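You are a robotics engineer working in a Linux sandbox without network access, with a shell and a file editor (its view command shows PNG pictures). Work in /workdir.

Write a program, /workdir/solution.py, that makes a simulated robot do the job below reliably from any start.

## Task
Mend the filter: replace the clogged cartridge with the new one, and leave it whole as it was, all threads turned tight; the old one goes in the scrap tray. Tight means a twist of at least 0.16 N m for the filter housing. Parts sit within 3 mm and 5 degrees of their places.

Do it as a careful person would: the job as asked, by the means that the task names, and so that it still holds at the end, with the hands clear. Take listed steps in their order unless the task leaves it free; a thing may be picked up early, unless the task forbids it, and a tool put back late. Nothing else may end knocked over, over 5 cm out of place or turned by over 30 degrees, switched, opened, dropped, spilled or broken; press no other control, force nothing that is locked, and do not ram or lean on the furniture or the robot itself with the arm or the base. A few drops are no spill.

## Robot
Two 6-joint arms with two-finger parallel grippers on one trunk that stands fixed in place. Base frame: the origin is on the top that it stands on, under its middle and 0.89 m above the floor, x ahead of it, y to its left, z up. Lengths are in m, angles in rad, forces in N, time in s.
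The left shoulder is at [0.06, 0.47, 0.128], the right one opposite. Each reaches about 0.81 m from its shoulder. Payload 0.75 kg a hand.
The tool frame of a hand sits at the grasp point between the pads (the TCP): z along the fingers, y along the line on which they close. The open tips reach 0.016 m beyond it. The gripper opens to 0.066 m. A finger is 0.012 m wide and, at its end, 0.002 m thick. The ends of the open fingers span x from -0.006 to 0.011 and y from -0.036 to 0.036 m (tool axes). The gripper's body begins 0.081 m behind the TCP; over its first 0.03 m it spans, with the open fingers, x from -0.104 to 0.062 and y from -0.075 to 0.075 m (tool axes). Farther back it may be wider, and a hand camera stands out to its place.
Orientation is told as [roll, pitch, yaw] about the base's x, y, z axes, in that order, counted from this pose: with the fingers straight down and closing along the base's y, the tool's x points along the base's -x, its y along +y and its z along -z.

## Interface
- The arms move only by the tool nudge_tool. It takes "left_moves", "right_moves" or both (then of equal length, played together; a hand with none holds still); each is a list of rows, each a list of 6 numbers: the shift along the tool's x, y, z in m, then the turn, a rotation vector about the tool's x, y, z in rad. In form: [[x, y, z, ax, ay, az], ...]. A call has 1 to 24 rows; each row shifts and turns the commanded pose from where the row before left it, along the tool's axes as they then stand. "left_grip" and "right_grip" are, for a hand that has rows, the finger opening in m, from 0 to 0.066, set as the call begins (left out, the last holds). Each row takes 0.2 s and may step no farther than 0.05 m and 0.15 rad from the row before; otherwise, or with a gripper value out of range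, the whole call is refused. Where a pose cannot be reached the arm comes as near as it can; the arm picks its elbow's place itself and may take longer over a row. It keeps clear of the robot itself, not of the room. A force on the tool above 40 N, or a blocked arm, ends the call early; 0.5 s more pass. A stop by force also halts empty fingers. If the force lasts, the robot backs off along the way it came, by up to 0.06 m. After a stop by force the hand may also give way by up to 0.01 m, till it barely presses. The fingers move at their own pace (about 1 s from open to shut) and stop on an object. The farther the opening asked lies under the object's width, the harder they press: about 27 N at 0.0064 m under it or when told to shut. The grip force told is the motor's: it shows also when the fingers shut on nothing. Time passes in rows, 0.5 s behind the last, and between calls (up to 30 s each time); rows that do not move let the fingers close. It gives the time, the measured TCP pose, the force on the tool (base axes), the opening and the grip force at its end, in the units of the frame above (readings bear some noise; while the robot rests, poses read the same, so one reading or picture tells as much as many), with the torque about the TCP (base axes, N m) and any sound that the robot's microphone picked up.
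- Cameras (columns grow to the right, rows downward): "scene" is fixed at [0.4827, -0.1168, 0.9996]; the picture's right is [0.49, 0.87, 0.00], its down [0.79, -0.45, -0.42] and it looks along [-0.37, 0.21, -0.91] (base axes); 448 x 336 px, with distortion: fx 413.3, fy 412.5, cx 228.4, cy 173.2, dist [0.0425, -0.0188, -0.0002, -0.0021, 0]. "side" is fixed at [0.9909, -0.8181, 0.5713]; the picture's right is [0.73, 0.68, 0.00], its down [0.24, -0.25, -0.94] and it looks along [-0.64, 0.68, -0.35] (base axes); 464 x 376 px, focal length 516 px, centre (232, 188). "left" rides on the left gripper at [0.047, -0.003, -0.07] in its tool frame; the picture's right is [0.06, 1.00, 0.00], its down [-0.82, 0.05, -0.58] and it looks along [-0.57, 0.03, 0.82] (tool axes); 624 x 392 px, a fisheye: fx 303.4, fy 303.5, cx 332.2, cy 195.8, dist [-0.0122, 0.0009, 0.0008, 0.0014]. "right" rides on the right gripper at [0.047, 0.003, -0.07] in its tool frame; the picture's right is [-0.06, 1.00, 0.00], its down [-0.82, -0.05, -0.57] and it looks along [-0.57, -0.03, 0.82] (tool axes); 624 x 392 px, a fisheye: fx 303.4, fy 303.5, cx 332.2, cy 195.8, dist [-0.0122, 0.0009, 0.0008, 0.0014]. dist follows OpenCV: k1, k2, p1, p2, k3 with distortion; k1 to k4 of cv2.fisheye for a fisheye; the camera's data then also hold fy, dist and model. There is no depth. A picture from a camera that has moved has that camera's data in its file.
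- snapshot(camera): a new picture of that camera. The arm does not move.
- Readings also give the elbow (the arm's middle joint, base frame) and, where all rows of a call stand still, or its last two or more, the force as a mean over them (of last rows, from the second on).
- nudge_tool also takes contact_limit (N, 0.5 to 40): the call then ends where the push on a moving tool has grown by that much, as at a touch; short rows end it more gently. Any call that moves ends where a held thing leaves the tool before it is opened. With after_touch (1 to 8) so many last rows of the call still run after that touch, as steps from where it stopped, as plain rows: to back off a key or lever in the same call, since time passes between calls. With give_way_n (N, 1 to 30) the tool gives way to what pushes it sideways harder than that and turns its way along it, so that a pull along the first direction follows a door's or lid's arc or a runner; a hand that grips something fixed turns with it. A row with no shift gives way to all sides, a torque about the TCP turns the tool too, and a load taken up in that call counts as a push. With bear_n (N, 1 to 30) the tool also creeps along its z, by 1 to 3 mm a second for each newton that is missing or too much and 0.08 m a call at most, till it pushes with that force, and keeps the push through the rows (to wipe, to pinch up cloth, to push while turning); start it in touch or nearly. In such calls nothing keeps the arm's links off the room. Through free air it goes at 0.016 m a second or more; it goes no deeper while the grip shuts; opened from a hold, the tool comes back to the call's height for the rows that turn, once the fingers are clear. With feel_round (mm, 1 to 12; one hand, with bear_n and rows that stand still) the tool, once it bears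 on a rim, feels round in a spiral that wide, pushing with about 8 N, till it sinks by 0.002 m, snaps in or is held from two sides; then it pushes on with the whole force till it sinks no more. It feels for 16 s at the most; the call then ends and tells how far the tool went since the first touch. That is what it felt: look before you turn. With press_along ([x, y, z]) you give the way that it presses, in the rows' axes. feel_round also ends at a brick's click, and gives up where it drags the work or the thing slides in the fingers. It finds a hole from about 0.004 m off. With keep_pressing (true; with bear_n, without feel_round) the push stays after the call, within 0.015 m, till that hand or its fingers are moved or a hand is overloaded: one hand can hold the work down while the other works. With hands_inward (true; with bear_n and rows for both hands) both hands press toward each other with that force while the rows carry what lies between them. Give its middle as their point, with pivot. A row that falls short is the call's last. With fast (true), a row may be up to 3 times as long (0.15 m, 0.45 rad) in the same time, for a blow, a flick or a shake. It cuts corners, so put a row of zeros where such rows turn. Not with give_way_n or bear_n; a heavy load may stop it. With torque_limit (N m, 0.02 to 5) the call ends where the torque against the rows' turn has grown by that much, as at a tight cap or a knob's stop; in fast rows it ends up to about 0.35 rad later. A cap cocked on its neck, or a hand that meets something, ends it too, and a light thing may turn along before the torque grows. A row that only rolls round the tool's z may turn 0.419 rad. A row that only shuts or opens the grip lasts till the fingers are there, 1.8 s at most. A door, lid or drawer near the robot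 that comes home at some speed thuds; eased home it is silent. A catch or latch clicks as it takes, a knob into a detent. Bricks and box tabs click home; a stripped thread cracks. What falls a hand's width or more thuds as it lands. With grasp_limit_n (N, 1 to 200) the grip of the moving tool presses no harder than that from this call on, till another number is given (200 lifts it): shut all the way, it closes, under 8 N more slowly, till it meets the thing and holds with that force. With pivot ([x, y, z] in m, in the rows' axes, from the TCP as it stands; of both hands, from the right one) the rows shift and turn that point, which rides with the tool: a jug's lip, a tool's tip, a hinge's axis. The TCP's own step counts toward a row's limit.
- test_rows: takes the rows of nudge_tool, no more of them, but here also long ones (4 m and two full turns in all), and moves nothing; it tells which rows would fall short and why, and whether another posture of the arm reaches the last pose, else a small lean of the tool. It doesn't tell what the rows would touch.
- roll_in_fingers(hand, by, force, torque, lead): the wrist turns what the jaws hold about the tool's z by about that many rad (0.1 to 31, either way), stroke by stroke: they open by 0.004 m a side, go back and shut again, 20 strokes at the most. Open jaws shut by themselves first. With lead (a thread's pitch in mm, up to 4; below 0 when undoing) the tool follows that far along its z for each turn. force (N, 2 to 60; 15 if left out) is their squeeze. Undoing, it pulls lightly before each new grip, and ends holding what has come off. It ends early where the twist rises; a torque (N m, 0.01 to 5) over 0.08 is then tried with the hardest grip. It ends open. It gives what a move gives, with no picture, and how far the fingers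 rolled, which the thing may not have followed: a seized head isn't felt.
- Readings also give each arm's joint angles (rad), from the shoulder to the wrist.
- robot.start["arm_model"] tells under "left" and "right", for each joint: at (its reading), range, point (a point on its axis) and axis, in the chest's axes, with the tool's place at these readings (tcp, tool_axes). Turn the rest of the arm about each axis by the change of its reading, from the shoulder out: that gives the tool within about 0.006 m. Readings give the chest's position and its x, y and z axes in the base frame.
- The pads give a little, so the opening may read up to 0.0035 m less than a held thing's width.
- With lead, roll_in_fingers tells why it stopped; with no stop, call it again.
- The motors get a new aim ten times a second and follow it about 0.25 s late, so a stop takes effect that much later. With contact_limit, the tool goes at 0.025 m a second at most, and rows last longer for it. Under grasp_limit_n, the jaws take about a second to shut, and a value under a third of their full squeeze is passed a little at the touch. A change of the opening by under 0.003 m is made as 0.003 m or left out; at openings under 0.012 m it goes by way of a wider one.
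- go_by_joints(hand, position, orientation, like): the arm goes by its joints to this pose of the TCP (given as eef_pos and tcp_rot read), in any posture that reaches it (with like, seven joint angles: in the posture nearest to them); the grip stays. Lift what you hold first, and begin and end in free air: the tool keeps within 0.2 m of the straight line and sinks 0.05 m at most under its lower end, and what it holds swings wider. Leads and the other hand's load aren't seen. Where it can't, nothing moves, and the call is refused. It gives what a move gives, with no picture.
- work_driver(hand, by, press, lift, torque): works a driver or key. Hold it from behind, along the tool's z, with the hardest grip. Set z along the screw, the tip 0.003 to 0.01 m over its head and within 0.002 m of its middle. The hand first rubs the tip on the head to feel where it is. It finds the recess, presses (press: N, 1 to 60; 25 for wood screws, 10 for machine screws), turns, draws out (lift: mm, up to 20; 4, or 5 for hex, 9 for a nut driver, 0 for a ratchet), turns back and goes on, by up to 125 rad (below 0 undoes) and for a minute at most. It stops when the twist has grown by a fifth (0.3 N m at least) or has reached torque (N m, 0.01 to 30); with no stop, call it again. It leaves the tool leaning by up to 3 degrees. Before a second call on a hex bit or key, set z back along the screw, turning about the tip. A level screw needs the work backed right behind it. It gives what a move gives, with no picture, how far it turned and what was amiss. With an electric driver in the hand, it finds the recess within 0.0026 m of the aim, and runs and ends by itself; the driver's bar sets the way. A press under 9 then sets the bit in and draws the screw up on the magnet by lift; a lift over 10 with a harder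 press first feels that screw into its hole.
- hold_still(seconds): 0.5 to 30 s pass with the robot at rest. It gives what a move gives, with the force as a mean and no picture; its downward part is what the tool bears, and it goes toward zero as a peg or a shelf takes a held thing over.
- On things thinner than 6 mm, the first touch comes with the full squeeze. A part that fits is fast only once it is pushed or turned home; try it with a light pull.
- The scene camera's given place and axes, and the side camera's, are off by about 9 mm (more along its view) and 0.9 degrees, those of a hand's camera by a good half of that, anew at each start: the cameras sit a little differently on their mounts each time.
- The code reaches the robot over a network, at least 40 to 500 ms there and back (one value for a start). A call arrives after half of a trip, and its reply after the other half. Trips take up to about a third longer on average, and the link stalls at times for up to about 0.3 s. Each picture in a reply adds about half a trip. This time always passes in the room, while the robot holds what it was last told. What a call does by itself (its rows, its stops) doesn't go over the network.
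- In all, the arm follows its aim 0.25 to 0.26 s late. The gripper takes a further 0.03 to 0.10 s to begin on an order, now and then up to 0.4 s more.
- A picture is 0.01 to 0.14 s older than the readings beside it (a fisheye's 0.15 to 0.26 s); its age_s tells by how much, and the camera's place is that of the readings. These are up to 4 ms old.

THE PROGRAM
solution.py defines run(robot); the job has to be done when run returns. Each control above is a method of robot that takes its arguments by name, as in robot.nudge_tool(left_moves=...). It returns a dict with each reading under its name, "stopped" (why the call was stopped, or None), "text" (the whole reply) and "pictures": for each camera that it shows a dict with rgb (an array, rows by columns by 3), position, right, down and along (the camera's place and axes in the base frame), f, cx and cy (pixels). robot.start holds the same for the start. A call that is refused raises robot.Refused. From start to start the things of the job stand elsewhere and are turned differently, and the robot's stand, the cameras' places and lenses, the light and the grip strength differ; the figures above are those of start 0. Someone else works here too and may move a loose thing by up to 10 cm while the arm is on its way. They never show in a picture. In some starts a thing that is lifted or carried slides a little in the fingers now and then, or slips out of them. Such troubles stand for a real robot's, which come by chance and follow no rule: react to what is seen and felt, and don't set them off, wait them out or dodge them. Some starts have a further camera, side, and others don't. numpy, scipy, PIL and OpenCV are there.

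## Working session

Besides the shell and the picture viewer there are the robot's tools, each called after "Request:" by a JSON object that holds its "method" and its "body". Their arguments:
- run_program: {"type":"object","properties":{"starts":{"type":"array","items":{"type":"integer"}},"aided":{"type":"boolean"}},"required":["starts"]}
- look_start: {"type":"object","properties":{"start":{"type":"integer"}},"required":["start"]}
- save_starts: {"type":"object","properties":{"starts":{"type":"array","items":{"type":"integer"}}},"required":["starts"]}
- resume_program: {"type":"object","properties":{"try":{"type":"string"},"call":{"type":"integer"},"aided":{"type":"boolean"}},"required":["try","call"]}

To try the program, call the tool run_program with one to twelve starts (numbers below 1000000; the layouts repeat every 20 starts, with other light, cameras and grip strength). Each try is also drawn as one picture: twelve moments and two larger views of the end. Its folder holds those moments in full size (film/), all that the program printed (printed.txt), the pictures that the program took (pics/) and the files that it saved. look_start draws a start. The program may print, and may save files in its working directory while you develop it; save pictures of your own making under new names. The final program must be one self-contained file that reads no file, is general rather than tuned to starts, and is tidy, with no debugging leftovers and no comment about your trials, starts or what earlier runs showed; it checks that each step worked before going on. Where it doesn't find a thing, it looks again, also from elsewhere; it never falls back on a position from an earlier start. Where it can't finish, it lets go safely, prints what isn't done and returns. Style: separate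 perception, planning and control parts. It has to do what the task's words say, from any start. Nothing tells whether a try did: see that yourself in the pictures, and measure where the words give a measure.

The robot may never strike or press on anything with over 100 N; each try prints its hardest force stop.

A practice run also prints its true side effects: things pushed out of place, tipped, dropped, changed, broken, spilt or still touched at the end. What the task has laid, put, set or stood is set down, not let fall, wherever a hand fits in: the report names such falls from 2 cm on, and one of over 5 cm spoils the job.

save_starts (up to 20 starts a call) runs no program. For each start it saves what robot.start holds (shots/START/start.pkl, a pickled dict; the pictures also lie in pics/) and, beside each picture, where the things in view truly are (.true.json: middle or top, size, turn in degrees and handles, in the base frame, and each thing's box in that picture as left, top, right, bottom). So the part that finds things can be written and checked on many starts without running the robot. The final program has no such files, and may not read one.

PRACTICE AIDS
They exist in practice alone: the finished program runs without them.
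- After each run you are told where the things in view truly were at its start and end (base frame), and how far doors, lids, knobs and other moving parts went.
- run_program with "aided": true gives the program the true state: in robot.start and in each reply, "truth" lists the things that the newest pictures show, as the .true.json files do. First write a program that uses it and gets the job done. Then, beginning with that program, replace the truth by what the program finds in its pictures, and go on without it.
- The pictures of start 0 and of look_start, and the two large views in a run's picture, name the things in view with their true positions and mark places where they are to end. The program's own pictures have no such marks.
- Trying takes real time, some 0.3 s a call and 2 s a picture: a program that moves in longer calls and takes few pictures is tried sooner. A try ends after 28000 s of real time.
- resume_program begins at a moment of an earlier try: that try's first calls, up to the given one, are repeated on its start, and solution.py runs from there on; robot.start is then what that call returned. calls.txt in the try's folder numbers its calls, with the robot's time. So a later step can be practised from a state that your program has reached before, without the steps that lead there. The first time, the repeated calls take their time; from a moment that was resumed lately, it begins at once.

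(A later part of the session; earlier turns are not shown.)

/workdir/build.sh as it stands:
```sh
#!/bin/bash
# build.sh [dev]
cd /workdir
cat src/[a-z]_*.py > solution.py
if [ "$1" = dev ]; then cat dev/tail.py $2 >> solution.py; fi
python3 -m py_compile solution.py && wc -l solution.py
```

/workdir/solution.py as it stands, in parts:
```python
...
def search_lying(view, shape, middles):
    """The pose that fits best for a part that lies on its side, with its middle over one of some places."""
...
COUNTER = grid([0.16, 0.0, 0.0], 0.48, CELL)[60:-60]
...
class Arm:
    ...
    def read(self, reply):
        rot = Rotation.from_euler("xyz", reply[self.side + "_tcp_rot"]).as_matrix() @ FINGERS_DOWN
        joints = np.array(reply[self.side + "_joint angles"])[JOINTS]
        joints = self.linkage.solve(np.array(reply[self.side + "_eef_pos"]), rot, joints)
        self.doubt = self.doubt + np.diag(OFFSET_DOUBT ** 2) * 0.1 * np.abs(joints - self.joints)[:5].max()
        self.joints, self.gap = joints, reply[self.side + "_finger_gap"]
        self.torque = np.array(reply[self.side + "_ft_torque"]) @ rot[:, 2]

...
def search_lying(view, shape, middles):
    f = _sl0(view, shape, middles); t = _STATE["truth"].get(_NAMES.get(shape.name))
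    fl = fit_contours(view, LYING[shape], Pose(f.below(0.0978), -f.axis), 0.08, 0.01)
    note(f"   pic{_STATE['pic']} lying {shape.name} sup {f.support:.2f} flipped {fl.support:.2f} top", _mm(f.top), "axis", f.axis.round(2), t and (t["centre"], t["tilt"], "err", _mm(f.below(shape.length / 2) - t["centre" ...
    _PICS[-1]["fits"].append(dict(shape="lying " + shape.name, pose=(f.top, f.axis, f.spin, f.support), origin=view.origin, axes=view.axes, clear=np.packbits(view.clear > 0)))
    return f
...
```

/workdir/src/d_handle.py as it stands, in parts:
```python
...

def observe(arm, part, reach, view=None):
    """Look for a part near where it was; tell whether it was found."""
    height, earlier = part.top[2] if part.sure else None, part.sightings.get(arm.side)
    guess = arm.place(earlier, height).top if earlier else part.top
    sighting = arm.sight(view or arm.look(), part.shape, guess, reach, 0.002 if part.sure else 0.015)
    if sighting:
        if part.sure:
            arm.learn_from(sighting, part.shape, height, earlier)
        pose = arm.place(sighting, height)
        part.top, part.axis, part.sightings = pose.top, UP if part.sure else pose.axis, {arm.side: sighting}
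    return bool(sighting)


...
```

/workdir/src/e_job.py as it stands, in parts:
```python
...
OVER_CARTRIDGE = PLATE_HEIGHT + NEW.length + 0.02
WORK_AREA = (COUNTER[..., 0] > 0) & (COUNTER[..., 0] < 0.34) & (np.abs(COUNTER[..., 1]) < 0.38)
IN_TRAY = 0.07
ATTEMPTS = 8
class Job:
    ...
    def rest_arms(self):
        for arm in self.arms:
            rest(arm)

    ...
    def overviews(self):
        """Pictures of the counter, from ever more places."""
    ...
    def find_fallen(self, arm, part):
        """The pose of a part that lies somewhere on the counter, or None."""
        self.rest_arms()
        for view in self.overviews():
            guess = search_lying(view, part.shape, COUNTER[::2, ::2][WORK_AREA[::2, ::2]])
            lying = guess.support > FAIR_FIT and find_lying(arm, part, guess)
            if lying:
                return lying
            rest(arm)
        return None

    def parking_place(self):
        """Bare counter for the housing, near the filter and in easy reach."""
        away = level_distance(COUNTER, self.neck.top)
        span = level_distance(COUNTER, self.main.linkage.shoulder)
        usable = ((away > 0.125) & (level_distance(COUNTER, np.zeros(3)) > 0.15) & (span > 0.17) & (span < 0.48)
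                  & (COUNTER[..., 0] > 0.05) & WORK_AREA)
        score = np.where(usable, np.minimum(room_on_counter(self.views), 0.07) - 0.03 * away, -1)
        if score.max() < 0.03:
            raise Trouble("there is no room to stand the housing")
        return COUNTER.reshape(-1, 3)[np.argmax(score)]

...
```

```bash
cd /workdir && python3 - <<'E'
p='src/e_job.py'; s=open(p).read()
s=s.replace("WORK_AREA = (COUNTER[..., 0] > 0) & (COUNTER[..., 0] < 0.34) & (np.abs(COUNTER[..., 1]) < 0.38)\n","")
s=s.replace('''        """The pose of a part that lies somewhere on the counter, or None."""
        self.rest_arms()
        for view in self.overviews():
            guess = search_lying(view, part.shape, COUNTER[::2, ::2][WORK_AREA[::2, ::2]])
''','''        """The pose of a part that lies somewhere in an arm's work area, or None."""
        self.rest_arms()
        places = COUNTER[::2, ::2]
        for view in self.overviews():
            guess = search_lying(view, part.shape, places[in_work_area(arm, places)])
''')
s=s.replace("& (COUNTER[..., 0] > 0.05) & WORK_AREA)","& (COUNTER[..., 0] > 0.05) & in_work_area(self.main, COUNTER))")
open(p,'w').write(s)
p='src/d_handle.py'; s=open(p).read()
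s=s.replace('''def observe(''','''def in_work_area(arm, places):
    """Which places lie on an arm's own side of the trunk, or just before it."""
    ahead, outward = places[..., 0], -arm.inward * places[..., 1]
    return (ahead > 0) & (ahead < 0.34) & (outward > 0.08 - 0.6 * ahead) & (outward < 0.38)


def observe(''')
open(p,'w').write(s)
E
./build.sh; awk 'length>120{print FILENAME": "FNR}' solution.py; python3 - <<'E'
import ast,re
src=open('/workdir/solution.py').read(); t=ast.parse(src)
names=set()
for n in ast.walk(t):
    if isinstance(n,(ast.FunctionDef,ast.ClassDef)): names.add(n.name)
    if isinstance(n,ast.Assign):
        for x in ast.walk(n):
            if isinstance(x,ast.Name) and isinstance(x.ctx,ast.Store): names.add(x.id)
            if isinstance(x,ast.Attribute) and isinstance(x.ctx,ast.Store): names.add(x.attr)
    if isinstance(n,(ast.Import,ast.ImportFrom)): names|={(a.asname or a.name) for a in n.names}
print([n for n in names if len(re.findall(r'\b'+n+r'\b',src))<2])
E
sed -n '/planning: handling one part/,$p' solution.py
```

```text
1360 solution.py
['run']
# ============================================= planning: handling one part

PLATE_HEIGHT = 0.025
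RIM_HEIGHT = 0.037
TRAY_FLOOR = 0.004
SPOUT_HEIGHT = 0.196
TRAVEL_HEIGHT = 0.25
TRUNK_ROOM = 0.125
GENTLE = 16  # newtons, a little over what the joints' friction adds to the force that is read
VIEWPOINTS = ((-0.035, 0), (-0.11, 0), (-0.05, 0.08), (-0.05, -0.08), (0.04, 0))  # ahead and aside
VIEWPOINTS_PAST_LOAD = ((-0.045, 0.09), (-0.045, -0.09), (-0.12, 0.09), (-0.12, -0.09))


class Part:
    """What is known of a standing part: its pose, whether it surely stands upright with its top at that
    height, and an arm's last sighting of it there."""

    def __init__(self, shape, top):
        self.shape = shape
        self.move_to(top)

    def move_to(self, top, sure=True):
        self.top, self.axis, self.sure, self.sightings = np.array(top), UP, sure, {}


class Lost(Trouble):
    """A part isn't seen standing anywhere near."""

    def __init__(self, part):
        super().__init__(f"the {part.shape.name} can't be found")
        self.part = part


def in_work_area(arm, places):
    """Which places lie on an arm's own side of the trunk, or just before it."""
    ahead, outward = places[..., 0], -arm.inward * places[..., 1]
    return (ahead > 0) & (ahead < 0.34) & (outward > 0.08 - 0.6 * ahead) & (outward < 0.38)


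def observe(arm, part, reach, view=None):
    """Look for a part near where it was; tell whether it was found."""
    height, earlier = part.top[2] if part.sure else None, part.sightings.get(arm.side)
    guess = arm.place(earlier, height).top if earlier else part.top
    sighting = arm.sight(view or arm.look(), part.shape, guess, reach, 0.002 if part.sure else 0.015)
    if sighting:
        if part.sure:
            arm.learn_from(sighting, part.shape, height, earlier)
        pose = arm.place(sighting, height)
        part.top, part.axis, part.sightings = pose.top, UP if part.sure else pose.axis, {arm.side: sighting}
    return bool(sighting)


def way_to_neck(arm, foot):
    """The way from the housing's foot, held near a place by the other arm, to the neck under it, or None."""
    view = arm.look()
    housing = arm.sight(view, FOOT, foot, 0.04)
    if not housing:
        return None
    hide_part(view, FOOT, arm.place(housing))
    neck = arm.sight(view, NECK, arm.place(housing).below(foot[2] - RIM_HEIGHT), 0.012)
    return neck and arm.place(neck, RIM_HEIGHT).top - arm.place(housing, foot[2]).top


def travel(arm, pos, rot):
    """Go to a pose over the tops of all things."""
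    start, axes = arm.pose()
    if level_distance(start, pos) > 0.03 and start[2] < TRAVEL_HEIGHT - 0.02:
        arm.go(at_height(start, TRAVEL_HEIGHT), axes)
    arm.go(pos, rot)


def rest(arm):
    travel(arm, np.array([0.3, -0.42 * arm.inward, 0.33]), tool_axes(0))


def show_fingertips(arm, place):
    """Show the hand's camera its fingertips against the counter, from more sides if need be."""
    for back, yaw in ((0.04, 1.9), (0.04, 1.3), (0.12, 2.1), (0.12, 1.5), (0.04, 0.7), (0.12, 0.9)):
        if arm.seating >= 0.8:
            return
        over = place - back * heading(arm.linkage.bearing(place))
        travel(arm, at_height(over, TRAVEL_HEIGHT), tool_axes(yaw * arm.inward))
        arm.look()


def spot(arm, part, yaw):
    """Find a part from above, past what the hand holds; where it isn't where it was, look all round."""
    around, level = part.top, arm.foot()[2] if arm.held else TRAVEL_HEIGHT
    for ahead, aside in VIEWPOINTS_PAST_LOAD if arm.held else VIEWPOINTS:
        over = at_height(around + ahead * heading(yaw) + aside * heading(yaw - arm.inward * np.pi / 2), level)
        if aside and level_distance(over, np.zeros(3)) < TRUNK_ROOM:
            continue
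        if arm.held:
            carry(arm, over)
            view = check_load(arm)
        else:
            travel(arm, over, tool_axes(yaw))
            view = arm.look()
        if observe(arm, part, 0.04, view) or observe(arm, part, 0.14, view):
            return
    raise Lost(part)


def centre(arm, part, rot):
    """Bring the open fingers round the top of a part."""
    if np.linalg.norm(arm.pose()[0] - part.top) > 0.0025 or np.linalg.norm(arm.pose()[1] - rot) > 0.02:
        arm.settle(part.top, rot, 0.0025, 0.02)
    arm.trim(lambda: arm.pose()[0], part.top, 0.001)


def straddle(arm, part, yaw, lean):
    """Go down on a part, looking on the way; tell whether it is between the fingers."""
    arm.go(part.top - 0.04 * tool_axes(yaw, 0.4)[:, 2], tool_axes(yaw, lean))
    if not observe(arm, part, 0.025):
        return False
    for _ in range(3):
        centre(arm, part, tool_axes(yaw, lean))
        if not observe(arm, part, 0.015):
            return False
        if level_distance(arm.pose()[0], part.top) < 0.0015 and abs(arm.pose()[0][2] - part.top[2]) < 0.003:
            break
    return True


def reach_for(arm, part, lean=0.0, yaw=None):
    """Find a part and get it between the fingers, turned to a yaw or else away from the shoulder."""
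    def facing():
        return arm.linkage.bearing(part.top) if yaw is None else yaw
    expected = part.top
    if level_distance(arm.pose()[0], part.top) > 0.03 or not part.sightings:
        spot(arm, part, facing())
    if not straddle(arm, part, facing(), lean):
        part.move_to(expected, part.sure)
        raise Lost(part)


def take(arm, part):
    """Shut the fingers on the part between them."""
    held = Pose(part.top, part.axis).into(*arm.pose())
    arm.grip(0)
    arm.shape, arm.held = part.shape, Pose(held.top * [1, 0, 1], unit(held.axis * [1, 0, 1]))
    if not 0.034 < arm.gap < 0.045:
        raise Slipped(f"the fingers have missed the {part.shape.name}")


def follows(arm, rise):
    """Raise or lower the held part a little; tell whether it is free to go."""
    pos, rot = arm.pose()
    arm.go(pos + rise * UP, rot, abs(rise) / 2, free=False)
    return (arm.pose()[0][2] - pos[2]) / rise > 0.45


def check_load(arm):
    """See how the held part sits in the fingers, and return the view past it."""
    view = arm.look()
    found = search(view, arm.shape, arm.load(), 0.008, 0.03, 0.004)
    if found.support < 0.6:
        found = best_fit([found, search_in_fingers(view, arm.shape, *arm.pose())])
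    if found.support > GOOD_FIT:
        arm.held = found.into(*arm.pose())
    hide_part(view, arm.shape, arm.load())
    return view


def carry(arm, place, within=0.02, pace=0.035):
    """Hold the part upright with its lower end at a place."""
    arm.settle(*arm.carrying(place), within, pace)


def lower(arm, place, pace=0.005):
    """Take the held part's lower end down to a place, or onto what is in the way; tell how far over it it is."""
    arm.go(*arm.carrying(place), pace, free=False)
    return arm.foot()[2] - place[2]


def release(arm):
    arm.grip(OPEN)
    pos, rot = arm.pose()
    arm.go(pos + 0.04 * UP, rot, 0.02)


def set_down(arm, part, place):
    """Stand the held part on a place, and draw the hand back."""
    carry(arm, at_height(place, arm.foot()[2]))
    carry(arm, place + 0.04 * UP)
    check_load(arm)
    carry(arm, place + 0.012 * UP, 0.004, 0.015)
    if lower(arm, at_height(arm.foot(), place[2] - 0.005)) > 0.013:
        raise Trouble(f"the {part.shape.name} doesn't come to stand")
    part.move_to(at_height(arm.foot(), place[2] + part.shape.length))
    release(arm)
    if not observe(arm, part, 0.02):
        spot(arm, part, arm.linkage.bearing(part.top))


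def feel_down(arm, pos, rot):
    """Come down on a pose from over the tops of all things, gently; tell whether the way was free."""
    pos_now, rot_now = arm.pose()
    arm.go(at_height(pos_now, TRAVEL_HEIGHT), rot_now)
    arm.go(at_height(pos, TRAVEL_HEIGHT), rot)
    arm.go(at_height(pos, TRAVEL_HEIGHT - 0.02), rot)
    return not arm.go(pos, rot, 0.01, free=False, contact_limit=GENTLE)


def find_lying(arm, part, lying):
    """The pose of a part that seems to lie at about a pose, or None. Its ends differ most from the side."""
    for height in (TRAVEL_HEIGHT - 0.025, 1.25 * part.shape.length):
        middle = lying.below(part.shape.length / 2)
        bearing = arm.linkage.bearing(middle)
        yaw = bearing + yaw_from(bearing, lying.axis) % np.pi - np.pi / 2
        feel_down(arm, at_height(middle - 0.15 * height * heading(yaw), height), tool_axes(yaw))
        lying = search_lying(arm.look(), part.shape, grid(middle, 0.04, 0.004))
        if lying.support < GOOD_FIT:
            return None
    return lying


def take_lying(arm, part, lying, lean):
    """Grip a lying part by its top end and lift it; tell whether the hand had room for that at a lean."""
    bearing = arm.linkage.bearing(lying.top)
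    rot = tool_axes(bearing + np.clip(yaw_from(bearing, lying.axis), -2.8, 2.8), lean)
    grasp = lying.below(0.008) - 0.004 * rot[:, 2]
    if not feel_down(arm, grasp, rot) and arm.pose()[0][2] > grasp[2] + 0.008:
        return False
    part.top, part.axis = lying.top, lying.axis
    take(arm, part)
    arm.go(at_height(grasp, TRAVEL_HEIGHT), rot, 0.02)
    arm.go(at_height(grasp, TRAVEL_HEIGHT), tool_axes(bearing, max(lean, 0)))
    return True


def stand_up(arm, part, lying, place):
    """Stand a lying part on a place. The fingers have to lean toward the part's foot for that; where there
    is no room for it, the part is only laid on the place, to be sought again."""
    if not take_lying(arm, part, lying, -0.45):
        lean = next((lean for lean in (0.0, 0.45) if take_lying(arm, part, lying, lean)), None)
        if lean is None:
            raise Trouble(f"the {part.shape.name} lies where the hand can't get at it")
        feel_down(arm, place + [0.4 * part.shape.length, 0, part.shape.radius], tool_axes(0, lean))
        release(arm)
        raise Lost(part)
    arm.go(at_height(place, TRAVEL_HEIGHT), tool_axes(0))
    carry(arm, place + 0.08 * UP)
    set_down(arm, part, place)


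def let_go(arm, part):
    """Lower what the hand still holds till it stands, open the fingers and note where the part is to be sought."""
    while arm.gap > 0.03 and arm.foot()[2] > -0.005 and follows(arm, -0.012):
        pass
    stayed = level_distance(arm.pose()[0], part.top) < 0.05
    part.move_to(at_height(arm.pose()[0], part.top[2] if stayed else part.shape.length + 0.015), sure=False)
    release(arm)


def needed_lean(arm, pos):
    """How far the fingers have to lean outward to get to a place."""
    bearing = arm.linkage.bearing(pos)
    joints = arm.linkage.within_reach(pos, tool_axes(bearing), arm.joints)
    return np.arcsin(arm.linkage.tool(joints)[1][:, 2] @ heading(bearing))


# ========================================= planning: the steps of the job

THREAD_RISE = 0.009
STROKE = 2.1
SNUG, FIRM = 0.1, 0.22  # twists on the housing, in N m
OVER_CARTRIDGE = PLATE_HEIGHT + NEW.length + 0.02
IN_TRAY = 0.07
ATTEMPTS = 8


class Job:
    """The main arm, on the scrap tray's side, does all but fit the new cartridge; that is the helper's."""

    def __init__(self, robot):
        self.robot = robot
        self.arms = [Arm(robot, side) for side in ("left", "right")]
        self.parts, self.tight, self.scrapped = {}, None, False

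    def attempt(self, step):
        """Do a step, afresh after each trouble; return the last trouble, or None once it has worked."""
        last = None
        for _ in range(ATTEMPTS):
            try:
                if isinstance(last, Lost) and last.part.shape in LYING:
                    self.pick_up_fallen(last.part)
                return step()
            except (Trouble, self.robot.Refused) as trouble:
                last = trouble
                self.free_hands()
        return last

    def free_hands(self):
        for arm in self.arms:
            try:
                if arm.held:
                    let_go(arm, self.parts[arm.shape])
                arm.grip(OPEN)
                pos, rot = arm.pose()
                arm.go(at_height(pos, max(pos[2], TRAVEL_HEIGHT)), rot)
            except (Trouble, self.robot.Refused):
                arm.grip(OPEN)

    def pick_up_fallen(self, part):
        """If a part has fallen over, stand it up again, unless it lies where it belongs."""
        arm = self.helper if part.shape is NEW else self.main
        lying = self.find_fallen(arm, part)
        if not lying:
            return
        if part.shape is HOUSING:
            stand_up(arm, part, lying, self.parking_place())
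        elif part.shape is NEW:
            stand_up(arm, part, lying, at_height(self.spares_tray, TRAY_FLOOR))
        elif level_distance(lying.below(OLD.length / 2), self.scrap_tray) > IN_TRAY:
            stand_up(arm, part, lying, at_height(self.scrap_tray, TRAY_FLOOR))
        else:
            self.scrapped = True

    def rest_arms(self):
        for arm in self.arms:
            rest(arm)

    # ---- finding the things

    def overview(self, camera="scene"):
        return View(self.robot.snapshot(camera=camera)["pictures"][camera])

    def overviews(self):
        """Pictures of the counter, from ever more places."""
        for camera in ("scene", "side"):
            if camera in self.robot.start["pictures"]:
                yield self.overview(camera)
        for arm in self.arms:
            travel(arm, np.array([0.24, -0.26 * arm.inward, 0.33]), tool_axes(2.4 * arm.inward))
            view = arm.look()
            rest(arm)
            yield view

    def survey(self):
        self.rest_arms()
        self.views = []
        for view in self.overviews():
            self.views.append(view)
            self.scrap_tray, self.spares_tray = (find_tray(self.views, *tray) for tray in (SCRAP_TRAY, SPARES_TRAY))
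            if self.scrap_tray is not None and self.spares_tray is not None:
                self.main, self.helper = self.arms if self.scrap_tray[1] > self.spares_tray[1] else self.arms[::-1]
                self.parts[NEW] = Part(NEW, at_height(self.spares_tray, TRAY_FLOOR + NEW.length))
                return self.find_housing()
        raise Trouble("the trays can't be found")

    def find_housing(self):
        """Try the places before the trunk that look most like the knob, with the hand's camera."""
        arm, middle = self.main, np.array([0.25, 0.0, PLATE_HEIGHT + HOUSING.length])
        for top in likely_tops(self.views[0], HOUSING, Pose(middle, UP), 0.15, 3):
            housing = self.parts[HOUSING] = Part(HOUSING, top)
            show_fingertips(arm, top)
            with suppress(Trouble):
                spot(arm, housing, arm.linkage.bearing(top))
                self.neck = Part(NECK, at_height(housing.top, RIM_HEIGHT))
                return
        raise Trouble("the housing can't be found")

    def find_fallen(self, arm, part):
        """The pose of a part that lies somewhere in an arm's work area, or None."""
        self.rest_arms()
        places = COUNTER[::2, ::2]
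        for view in self.overviews():
            guess = search_lying(view, part.shape, places[in_work_area(arm, places)])
            lying = guess.support > FAIR_FIT and find_lying(arm, part, guess)
            if lying:
                return lying
            rest(arm)
        return None

    def parking_place(self):
        """Bare counter for the housing, near the filter and in easy reach."""
        away = level_distance(COUNTER, self.neck.top)
        span = level_distance(COUNTER, self.main.linkage.shoulder)
        usable = ((away > 0.125) & (level_distance(COUNTER, np.zeros(3)) > 0.15) & (span > 0.17) & (span < 0.48)
                  & (COUNTER[..., 0] > 0.05) & in_work_area(self.main, COUNTER))
        score = np.where(usable, np.minimum(room_on_counter(self.views), 0.07) - 0.03 * away, -1)
        if score.max() < 0.03:
            raise Trouble("there is no room to stand the housing")
        return COUNTER.reshape(-1, 3)[np.argmax(score)]

    # ---- working the thread

    def stroke_yaw(self, direction):
        """The yaw at which a stroke begins that tightens (direction 1) or undoes (-1)."""
        return (self.main.inward + direction) * STROKE / 2

    def stroke(self, direction, work):
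        """Grip the knob, work it, go back with open fingers and look."""
        arm, housing = self.main, self.parts[HOUSING]
        centre(arm, housing, tool_axes(self.stroke_yaw(direction)))
        take(arm, housing)
        before = arm.pose()[1]
        work()
        arm.grip(0.06)
        arm.roll(-turn_vector(before.T @ arm.pose()[1])[2], 0.4)
        housing.move_to(housing.top, sure=False)
        if not observe(arm, housing, 0.015):
            release(arm)
            reach_for(arm, housing, yaw=self.stroke_yaw(direction))

    def rise(self):
        """How far the housing's top lies over where it was when tight."""
        return self.parts[HOUSING].top[2] - self.main.place(self.tight).top[2]

    def unscrew(self):
        """Undo the housing till it rises no more."""
        arm, housing = self.main, self.parts[HOUSING]
        reach_for(arm, housing, yaw=self.stroke_yaw(-1))
        self.tight, rises = self.tight or housing.sightings[arm.side], [-np.inf] * 2
        for _ in range(16):
            self.stroke(-1, lambda: arm.roll(-STROKE))
            rises.append(self.rise())
            if rises[-1] > THREAD_RISE - 0.0025 and rises[-1] - rises[-3] < 0.0012:
                self.neck.move_to(at_height(housing.top, RIM_HEIGHT))
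                self.parts[OLD] = Part(OLD, at_height(housing.top, PLATE_HEIGHT + OLD.length))
                housing.move_to(at_height(housing.top, PLATE_HEIGHT + HOUSING.length + THREAD_RISE))
                return release(arm)
        raise Trouble("the housing doesn't come loose")

    def screw_on(self):
        """Do the housing up, in short turns once it resists, till it twice takes a firm twist."""
        arm, housing, twists = self.main, self.parts[HOUSING], [0.0]

        def wind():
            left = STROKE
            while left > 0 and min(twists[-2:]) < FIRM:
                step = 0.07 if max(twists[-3:]) > SNUG else 0.3
                arm.roll(step, 0.16)
                twists.append(arm.twist())
                left -= step
        reach_for(arm, housing, yaw=self.stroke_yaw(1))
        for _ in range(14):
            self.stroke(1, wind)
            if min(twists[-2:]) >= FIRM and self.rise() < 0.003:
                release(arm)
                return rest(arm)
        raise Trouble("the housing doesn't come tight")

    # ---- moving the parts

    def take_housing(self):
        arm, housing = self.main, self.parts[HOUSING]
        reach_for(arm, housing, max(0.2, needed_lean(arm, self.neck.top + (NEW.length + HOUSING.length + 0.01) * UP)))
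        take(arm, housing)

    def lift_housing(self):
        for height in (0.07, 0.11, OVER_CARTRIDGE):
            carry(self.main, at_height(self.parts[HOUSING].top, height), pace=0.02)

    def park_housing(self):
        place = self.parking_place()
        self.take_housing()
        if not follows(self.main, 0.02):
            self.free_hands()
            self.unscrew()
            raise Trouble("the thread still holds the housing")
        self.lift_housing()
        set_down(self.main, self.parts[HOUSING], place)

    def scrap_old(self):
        arm, old = self.main, self.parts[OLD]
        if self.scrapped:
            return rest(arm)
        reach_for(arm, old, max(0.1, needed_lean(arm, old.top + 0.04 * UP)))
        if old.sure and old.top[2] > TRAY_FLOOR + OLD.length + 0.01:
            self.neck.move_to(at_height(old.top, RIM_HEIGHT))
        take(arm, old)
        carry(arm, at_height(old.top, RIM_HEIGHT + 0.02), pace=0.01)
        carry(arm, at_height(old.top, HOUSING.length + 0.02))
        self.hover_over_scrap_tray()
        set_down(arm, old, at_height(self.scrap_tray, TRAY_FLOOR))
        rest(arm)
        tray = find_tray([self.overview()], *SCRAP_TRAY)
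        if tray is not None and level_distance(tray, old.top) > IN_TRAY:
            self.scrap_tray, old.sure = tray, False
            raise Trouble("the clogged cartridge isn't in the scrap tray")

    def hover_over_scrap_tray(self):
        """Carry the load over the scrap tray, as it stands now."""
        arm, level = self.main, self.main.foot()[2]
        for aside in (0.0, 0.0, 0.1, 0.0, 0.16, 0.0):
            carry(arm, at_height(self.scrap_tray + [aside, 0, 0], level))
            tray = find_tray([check_load(arm), self.overview()], *SCRAP_TRAY)
            if tray is not None:
                self.scrap_tray = tray
                if level_distance(tray, arm.foot()) < 0.04:
                    return
        raise Trouble("the scrap tray can't be found")

    def fit_new(self):
        arm, new, neck = self.helper, self.parts[NEW], self.neck
        show_fingertips(arm, new.top)
        reach_for(arm, new, max(0.1, needed_lean(arm, neck.top + (NEW.length + 0.02) * UP)),
                  0.0 if level_distance(new.top, arm.linkage.shoulder) < 0.35 else None)
        take(arm, new)
        arm.go(arm.pose()[0] + (SPOUT_HEIGHT + 0.025 - arm.foot()[2]) * UP, arm.pose()[1])
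        spot(arm, neck, arm.linkage.bearing(neck.top))
        carry(arm, at_height(neck.top, SPOUT_HEIGHT + 0.025))
        carry(arm, neck.top + 0.07 * UP)
        observe(arm, neck, 0.02, check_load(arm))
        if not any(self.enter_neck() for _ in range(4)):
            carry(arm, at_height(neck.top, SPOUT_HEIGHT + 0.025))
            set_down(arm, new, new.top - NEW.length * UP)
            raise Trouble("the new cartridge doesn't go into the neck")
        new.move_to(at_height(neck.top, PLATE_HEIGHT + NEW.length), sure=False)
        release(arm)
        if not observe(arm, new, 0.02):
            spot(arm, new, arm.linkage.bearing(new.top))
        if new.top[2] > PLATE_HEIGHT + NEW.length + 0.006 or level_distance(new.top, neck.top) > 0.01:
            raise Trouble("the new cartridge doesn't sit in the neck")
        new.move_to(at_height(new.top, PLATE_HEIGHT + NEW.length))
        rest(arm)

    def enter_neck(self):
        """Aim the held cartridge at the neck by sight and lower it; tell whether it went in."""
        arm, neck = self.helper, self.neck

        def landing():
            return arm.landing(arm.foot(), RIM_HEIGHT - 0.002)
        carry(arm, neck.top + 0.012 * UP, 0.004, 0.02)
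        for _ in range(3):
            observe(arm, neck, 0.015, check_load(arm))
            if level_distance(landing(), neck.top) < 0.0006:
                break
            arm.trim(landing, neck.top, 0.0004)
        arm.dip(arm.foot(), RIM_HEIGHT - 0.008)
        return lower(arm, at_height(neck.top, PLATE_HEIGHT - 0.006), 0.004) < RIM_HEIGHT - PLATE_HEIGHT

    def refit_housing(self):
        arm, housing, neck = self.main, self.parts[HOUSING], self.neck
        rest(self.helper)
        self.take_housing()
        self.lift_housing()
        self.slip_over_cartridge()
        any(self.aim_at_neck(yaw * self.helper.inward) for yaw in (2.4, 2.7, 2.0))
        arm.dip(arm.foot(), RIM_HEIGHT - 0.01)
        rest(self.helper)
        housing.move_to(at_height(neck.top, arm.load().top[2]), sure=False)
        release(arm)
        reach_for(arm, housing, yaw=self.stroke_yaw(1))
        if self.rise() > THREAD_RISE + 0.0025 or level_distance(housing.top, neck.top) > 0.03:
            raise Trouble("the housing doesn't seat on the neck")

    def slip_over_cartridge(self):
        """Bring the held housing down round the new cartridge, to just over the neck."""
        arm, new, neck = self.main, self.parts[NEW], self.neck
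        spot(arm, new, arm.linkage.bearing(new.top))
        neck.move_to(at_height(new.top, RIM_HEIGHT))
        for height in (OVER_CARTRIDGE, OVER_CARTRIDGE - 0.012):
            carry(arm, at_height(neck.top, height), 0.004, 0.02)
            arm.trim(arm.foot, neck.top, 0.0015)
        if lower(arm, at_height(neck.top, new.top[2] - 0.015)) > 0.009:
            carry(arm, at_height(neck.top, OVER_CARTRIDGE))
            set_down(arm, self.parts[HOUSING], self.parking_place())
            raise Trouble("the housing doesn't go over the cartridge")
        for height in (0.075, RIM_HEIGHT + 0.014):
            carry(arm, at_height(neck.top, height), 0.004, 0.02)
            arm.trim(arm.foot, neck.top, 0.002)
        check_load(arm)

    def aim_at_neck(self, yaw):
        """The housing hides the neck from the hand that holds it, so aim it by what the helper sees of
        the two when it faces along a yaw; tell whether it saw them."""
        arm, helper, neck = self.main, self.helper, self.neck

        def landing():
            return arm.landing(arm.foot(), RIM_HEIGHT)
        travel(helper, at_height(neck.top - 0.22 * heading(yaw), TRAVEL_HEIGHT), tool_axes(yaw))
        for _ in range(3):
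            way = way_to_neck(helper, arm.foot())
            if way is None:
                return False
            neck.move_to(arm.foot() + way)
            miss = level_distance(landing(), neck.top)
            arm.trim(landing, neck.top, 0.0008)
            if miss < 0.003:
                break
        return True


def run(robot):
    job = Job(robot)
    steps = [(job.survey, "find the filter and the trays"),
             (job.unscrew, "unscrew the housing"),
             (job.park_housing, "take the housing off"),
             (job.scrap_old, "put the clogged cartridge in the scrap tray"),
             (job.fit_new, "fit the new cartridge"),
             (job.refit_housing, "put the housing back"),
             (job.screw_on, "turn the housing tight")]
    for done, (step, _) in enumerate(steps):
        trouble = job.attempt(step)
        if trouble:
            print(f"Stopped: {trouble}. Not done: {'; '.join(name for _, name in steps[done:])}.")
            return
    print("The filter has its new cartridge and is tight; the old one is in the scrap tray.")
```

```bash
cd /workdir; ./build.sh; wc -l solution.py; python -c "import ast;ast.parse(open('solution.py').read())"; sed -n 1,330p solution.py
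```

```text
1360 solution.py
1360 solution.py
"""Replace the clogged cartridge of a counter-top water filter.

The file has four parts: geometry, perception (from pictures to places), control (from places to
robot calls) and planning (the steps of the job). Lengths are in metres, angles in radians.
"""
from contextlib import suppress
from dataclasses import dataclass, replace

import cv2
import numpy as np
from scipy.optimize import least_squares
from scipy.spatial.transform import Rotation

# ================================================================ geometry

UP = np.array([0.0, 0.0, 1.0])
FINGERS_DOWN = np.diag([-1.0, 1.0, -1.0])


def unit(vector):
    return np.asarray(vector, float) / np.linalg.norm(vector, axis=-1, keepdims=True)


def turn(vector):
    return cv2.Rodrigues(np.array(vector, float))[0]


def turn_vector(matrix):
    return Rotation.from_matrix(matrix).as_rotvec()


def heading(yaw):
    return np.array([np.cos(yaw), np.sin(yaw), 0.0])


def yaw_from(yaw, direction):
    """The turn about the vertical from a yaw to a direction."""
    return np.arctan2(direction @ heading(yaw + np.pi / 2), direction @ heading(yaw))


def at_height(point, z):
    return np.array([point[0], point[1], z])


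def level_distance(a, b):
    return np.linalg.norm(np.asarray(a)[..., :2] - np.asarray(b)[..., :2], axis=-1)


def tool_axes(yaw, lean=0.0):
    """Fingers down with the camera behind them as seen along yaw; a lean points them ahead."""
    return turn(yaw * UP) @ turn([0, -lean, 0]) @ FINGERS_DOWN


def grid(centre, reach, step):
    """A level square of points round centre, as an array of rows by columns by 3."""
    ticks = np.arange(-round(reach / step), round(reach / step) + 1) * step
    x, y = np.meshgrid(ticks, ticks, indexing="ij")
    return np.stack([x, y, 0 * x], -1) + centre


@dataclass(frozen=True)
class Pose:
    """Where a round part is: the middle of its top and its axis. From a picture also the turn of its
    flutes and the share of its edges that were found."""
    top: np.ndarray
    axis: np.ndarray
    spin: float = 0.0
    support: float = 0.0

    def below(self, depth):
        return self.top - depth * self.axis

    def out_of(self, pos, rot):
        """This pose, given in the frame (pos, rot), told in the outer frame."""
        return replace(self, top=pos + rot @ self.top, axis=rot @ self.axis)

    def into(self, pos, rot):
        return replace(self, top=(self.top - pos) @ rot, axis=self.axis @ rot)


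# ============================================================== perception

CHANNELS = {
    "dark": lambda r, g, b: -100 * np.log(r + g + b + 60),
    "blue": lambda r, g, b: b - r,
    "brown": lambda r, g, b: 0.4 * r + 0.6 * g - b,
}
BLEED = {"dark": 0.55, "blue": 0.4, "brown": 0.3}  # pixels by which blur eats into the darker side of an edge


class View:
    """A picture with the place and axes (rows: right, down, along) of its camera."""

    def __init__(self, picture, origin=None, axes=None):
        self.picture = picture
        self.rgb = cv2.GaussianBlur(np.asarray(picture["rgb"], np.float32), (0, 0), 0.7)
        self.origin = np.array(picture["position"] if origin is None else origin, float)
        self.axes = np.array([picture[k] for k in ("right", "down", "along")] if axes is None else axes, float)
        self.layers = {name: mix(*cv2.split(self.rgb)) for name, mix in CHANNELS.items()}
        self.clear = np.zeros(self.rgb.shape[:2], np.float32)
        self.clear[2:-2, 2:-2] = 1

    def project(self, points):
        x, y, z = np.moveaxis((points - self.origin) @ self.axes.T, -1, 0)
        lens, k = self.picture, self.picture.get("dist")
        if lens.get("model") == "fisheye":
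            radius = np.maximum(np.hypot(x, y), 1e-9)
            angle = np.arctan2(radius, z)
            scale = angle * np.polyval([k[3], k[2], k[1], k[0], 1], np.minimum(angle, 1.4) ** 2) / radius
            x, y = x * scale, y * scale
        else:
            x, y = x / np.maximum(z, 1e-3), y / np.maximum(z, 1e-3)
            if k is not None:
                r2 = np.minimum(x * x + y * y, 1.5)
                scale = np.polyval([k[4], k[1], k[0], 1], r2)
                x, y = (x * scale + 2 * k[2] * x * y + k[3] * (r2 + 2 * x * x),
                        y * scale + k[2] * (r2 + 2 * y * y) + 2 * k[3] * x * y)
        return np.stack([lens["f"] * x + lens["cx"], lens.get("fy", lens["f"]) * y + lens["cy"]], -1)

    @staticmethod
    def sample(image, pixels):
        flat = np.float32(pixels).reshape(-1, 2)
        table = np.resize(flat, (len(flat) // 512 + 1, 512, 2))
        values = cv2.remap(image, table, None, cv2.INTER_LINEAR, borderMode=cv2.BORDER_REPLICATE)
        return values.reshape(-1, *image.shape[2:])[:len(flat)].reshape(pixels.shape[:-1] + image.shape[2:])

    def shows(self, pixels):
        return self.sample(self.clear, pixels) > 0.99

    def cover(self, polygon, margin):
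        """Leave out the part of the picture inside a polygon of pixels, and a margin round it."""
        polygon = np.int32(np.round(np.clip(polygon, -5000, 5000)))
        cv2.fillPoly(self.clear, [polygon], 0)
        cv2.polylines(self.clear, [polygon], True, 0, 2 * margin - 1)

    def edges(self, channel, sign, pixels, normals, reach):
        """Offsets along the normals to where the channel falls (sign 1), rises (-1) or changes (0) most
        steeply, and how steeply."""
        ticks = np.arange(-reach - 1, reach + 1.1, 0.5)
        profile = self.sample(self.layers[channel], pixels[:, None] + ticks[:, None] * normals[:, None])
        signed = profile[:, :-2] - profile[:, 2:]
        fall = sign * signed if sign else np.abs(signed)
        peaks = (fall[:, 1:-1] >= fall[:, :-2]) & (fall[:, 1:-1] > fall[:, 2:])
        ticks, rows = ticks[2:-2], np.arange(len(pixels))
        best = np.argmax(peaks * fall[:, 1:-1] * np.exp(-0.7 * (ticks / reach) ** 2), axis=1)
        before, peak, after = (fall[rows, best + i] for i in range(3))
        shift = 0.25 * (after - before) / np.maximum(2 * peak - before - after, 1e-3)
        bleed = BLEED[channel] * np.sign(signed[rows, best + 1])
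        return ticks[best] + np.clip(shift, -0.25, 0.25) + bleed, peak * peaks[rows, best]


# ---- round parts

@dataclass(frozen=True)
class Contour:
    """An edge of a round part at a depth under its top: the "near" or "far" arc of a circle, or the two
    "sides" from there down to end. The channel is higher inside than outside (sign 1), lower (-1) or either.
    A "band" is a near arc seen from the side; its inside is toward the top."""
    kind: str
    radius: float
    depth: float
    channel: str
    sign: int = 1
    end: float = 0.0
    flutes: float = 0.0


@dataclass(frozen=True)
class Shape:
    """A round part: its outer size, the contours of its head and those of its body, which show its lean."""
    name: str
    radius: float
    length: float
    head: tuple
    body: tuple = ()

    @property
    def contours(self):
        return self.head + self.body


FLUTES = 12
HOUSING = Shape("housing", 0.031, 0.136, (
    Contour("far", 0.0193, 0.0018, "dark", 0, flutes=0.0006),
    Contour("near", 0.0176, 0.0, "dark", -1, flutes=0.0006),
    Contour("sides", 0.0198, 0.005, "dark", end=0.019),
    Contour("near", 0.0193, 0.0222, "dark", flutes=0.0006),
    Contour("near", 0.0291, 0.0235, "dark", 0),
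    Contour("near", 0.031, 0.0288, "dark", 0)), (
    Contour("sides", 0.031, 0.035, "dark", 0, end=0.13),))
NEW = Shape("new cartridge", 0.021, 0.105, (
    Contour("far", 0.0207, 0.001, "blue"),
    Contour("near", 0.0205, 0.0075, "blue")), (
    Contour("near", 0.0205, 0.0903, "blue", -1),
    Contour("sides", 0.0205, 0.02, "blue", -1, end=0.088)))
OLD = Shape("clogged cartridge", 0.021, 0.105, (
    Contour("far", 0.0207, 0.001, "dark", 0),
    Contour("near", 0.0205, 0.0075, "brown", -1)), (
    Contour("near", 0.0205, 0.0903, "brown"),
    Contour("sides", 0.0205, 0.02, "brown", end=0.088)))
NECK = Shape("neck", 0.0275, 0.012, (
    Contour("far", 0.0275, 0.0, "blue"),
    Contour("near", 0.0275, 0.012, "blue")))
FOOT = Shape("housing's foot", 0.031, -0.107, (
    Contour("near", 0.031, 0.0, "blue", -1),), (
    Contour("near", 0.031, -0.107, "dark", 0),
    Contour("sides", 0.031, -0.003, "dark", 0, end=-0.1)))
LYING = {
    HOUSING: replace(HOUSING, head=(
        Contour("band", 0.0193, 0.001, "dark", -1),
        Contour("sides", 0.0198, 0.003, "dark", end=0.019),
        Contour("band", 0.0193, 0.0222, "dark")), body=(
        Contour("band", 0.031, 0.136, "dark", 0),
        Contour("sides", 0.031, 0.03, "dark", 0, end=0.13))),
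    NEW: replace(NEW, head=(
        Contour("band", 0.0205, 0.0075, "blue"),
        Contour("band", 0.0205, 0.0903, "blue", -1),
        Contour("sides", 0.0202, 0.012, "dark", 0, end=0.086)), body=(
        Contour("band", 0.0205, 0.0005, "dark", 0),
        Contour("band", 0.0205, 0.0005, "blue", -1),
        Contour("band", 0.0205, 0.1045, "dark", 0),
        Contour("band", 0.0205, 0.1045, "blue"))),
    OLD: replace(OLD, head=(
        Contour("band", 0.0205, 0.0075, "brown", -1),
        Contour("band", 0.0205, 0.0903, "brown"),
        Contour("sides", 0.0202, 0.012, "brown", end=0.086)), body=(
        Contour("band", 0.0205, 0.0005, "dark", 0),
        Contour("band", 0.0205, 0.1045, "dark", 0)))}


def trace(contour, pose, eye, count):
    """Points on a contour as seen from eye, and their outward directions. pose.top may hold many places."""
    sight = eye - pose.top
    toward = sight - (sight @ pose.axis)[..., None] * pose.axis + 1e-9
    grazing = np.arccos(np.minimum(contour.radius / np.linalg.norm(toward, axis=-1), 1))[..., None]
    share = (np.arange(count) + 0.5) / count
    depth = np.full(count, contour.depth)
    if contour.kind in ("near", "band"):
        angle = grazing * (2 * share - 1) * 0.92
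    elif contour.kind == "far":
        angle = np.pi + (np.pi - grazing) * (2 * share - 1) * 0.97
    else:
        angle = grazing * np.sign(share - 0.5)
        depth = contour.depth + (contour.end - contour.depth) * (2 * share % 1)
    toward = unit(toward)[..., None, :]
    outward = np.cos(angle)[..., None] * toward + np.sin(angle)[..., None] * np.cross(pose.axis, toward)
    radius = contour.radius
    if contour.flutes and pose.spin:
        bearing = np.arctan2(outward[..., 1], outward[..., 0])
        radius = radius + contour.flutes * np.cos(FLUTES * (bearing - pose.spin))[..., None]
    points = pose.top[..., None, :] - depth[:, None] * pose.axis + radius * outward
    return points, np.broadcast_to(-pose.axis, points.shape) if contour.kind == "band" else outward


def hide_part(view, shape, pose, depth=None):
    """Leave out what a part covers in the picture, down to a depth under its top."""
    rims = [trace(Contour(kind, shape.radius, d, ""), pose, view.origin, 20)[0]
            for kind in ("near", "far") for d in (0.0, depth or shape.length)]
    view.cover(cv2.convexHull(np.float32(view.project(np.concatenate(rims))))[:, 0], 2)


def contrast(view, contours, pose, slack):
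    """How well the picture differs from just inside to just outside the contours, from -1 to 1."""
    total, seen = 0.0, 0.0
    for contour in contours:
        points, outward = trace(contour, pose, view.origin, 14)
        inner, outer = view.project(points - slack * outward), view.project(points + slack * outward)
        layer, shown = view.layers[contour.channel], view.shows(outer)
        step = view.sample(layer, inner) - view.sample(layer, outer)
        step = contour.sign * step if contour.sign else np.abs(step)
        total += (step / (np.abs(step) + 25) * shown).sum(-1)
        seen += shown.sum(-1)
    return total / np.maximum(seen, 9 * len(contours))


def fit_contours(view, shape, pose, lean_doubt, height_doubt=0.02):
    """Move a pose till the shape's contours lie on edges of the picture."""
    sideways = np.linalg.svd(pose.axis[None])[2][1:]
    doubt = np.array([0.02, 0.02, height_doubt, lean_doubt, lean_doubt, 0.3])

    def posed(change):
        return Pose(pose.top + change[:3], unit(pose.axis + change[3:5] @ sideways), spin and spin + change[5])

    def traced(change):
        return np.stack([trace(contour, posed(change), view.origin, 48) for contour in shape.contours], 1)

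    change, spin = np.zeros(6), 0.0
    for lap, reach in enumerate((4, 3, 3, 2, 2, 2)):
        points, outward = traced(change)
        pixels = view.project(points)
        axis, top = posed(change).axis, posed(change).top
        along = np.array([axis + 0 * at if contour.kind == "sides" else unit(np.cross(axis, at - top))
                          for contour, at in zip(shape.contours, points)])
        normals = unit((view.project(points + 1e-4 * along) - pixels)[..., ::-1] * [1, -1])
        outside = ((view.project(points + 1e-4 * outward) - pixels) * normals).sum(-1)
        normals *= np.sign(outside)[..., None]
        offsets, strength = np.hstack([view.edges(contour.channel, contour.sign, at, across, reach)
                                       for contour, at, across in zip(shape.contours, pixels, normals)])
        spacing = np.minimum(np.linalg.norm(np.gradient(pixels, axis=1), axis=-1) / 2, 1)
        shown = (spacing * view.shows(pixels)).ravel()
        trust = np.clip((strength - 2) / 8, 0, 1) * shown
        slopes = np.array([((view.project(traced(change + 1e-5 * e)[0]) - pixels) * normals).sum(-1).ravel() / 1e-5
                           for e in np.eye(6)])
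        misses = offsets
        for _ in range(5):
            weighted = slopes * trust / (1 + (misses / (0.3 * reach)) ** 2) ** 2
            step = np.linalg.solve(weighted @ slopes.T + np.diag(doubt ** -2), weighted @ offsets - change / doubt ** 2)
            misses = offsets - step @ slopes
        change += step
        if lap == 1 and shape.contours[0].flutes:
            bearing = np.arctan2(outward[..., 1], outward[..., 0]).ravel()
            fluted = np.repeat([contour.flutes for contour in shape.contours], 48)
            spin = np.angle(np.sum(fluted * trust * misses * np.exp(1j * FLUTES * bearing))) / FLUTES + 2 * np.pi
    agrees = (np.abs(misses) < 0.8) & (strength > 3)
    return replace(posed(change), support=(shown * agrees).sum() / max(shown.sum(), 14 * len(shape.contours)))


def best_fit(poses):
    return max(poses, key=lambda pose: pose.support)


def best_places(scores, places, count, apart):
    """The places with the highest scores, no two of them closer than apart."""
    scores, places, chosen = scores.ravel().copy(), places.reshape(-1, 3), []
    for _ in range(count):
        chosen.append(places[np.argmax(scores)])
        scores[np.linalg.norm(places - chosen[-1], axis=-1) < apart] = -np.inf
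    return chosen
```

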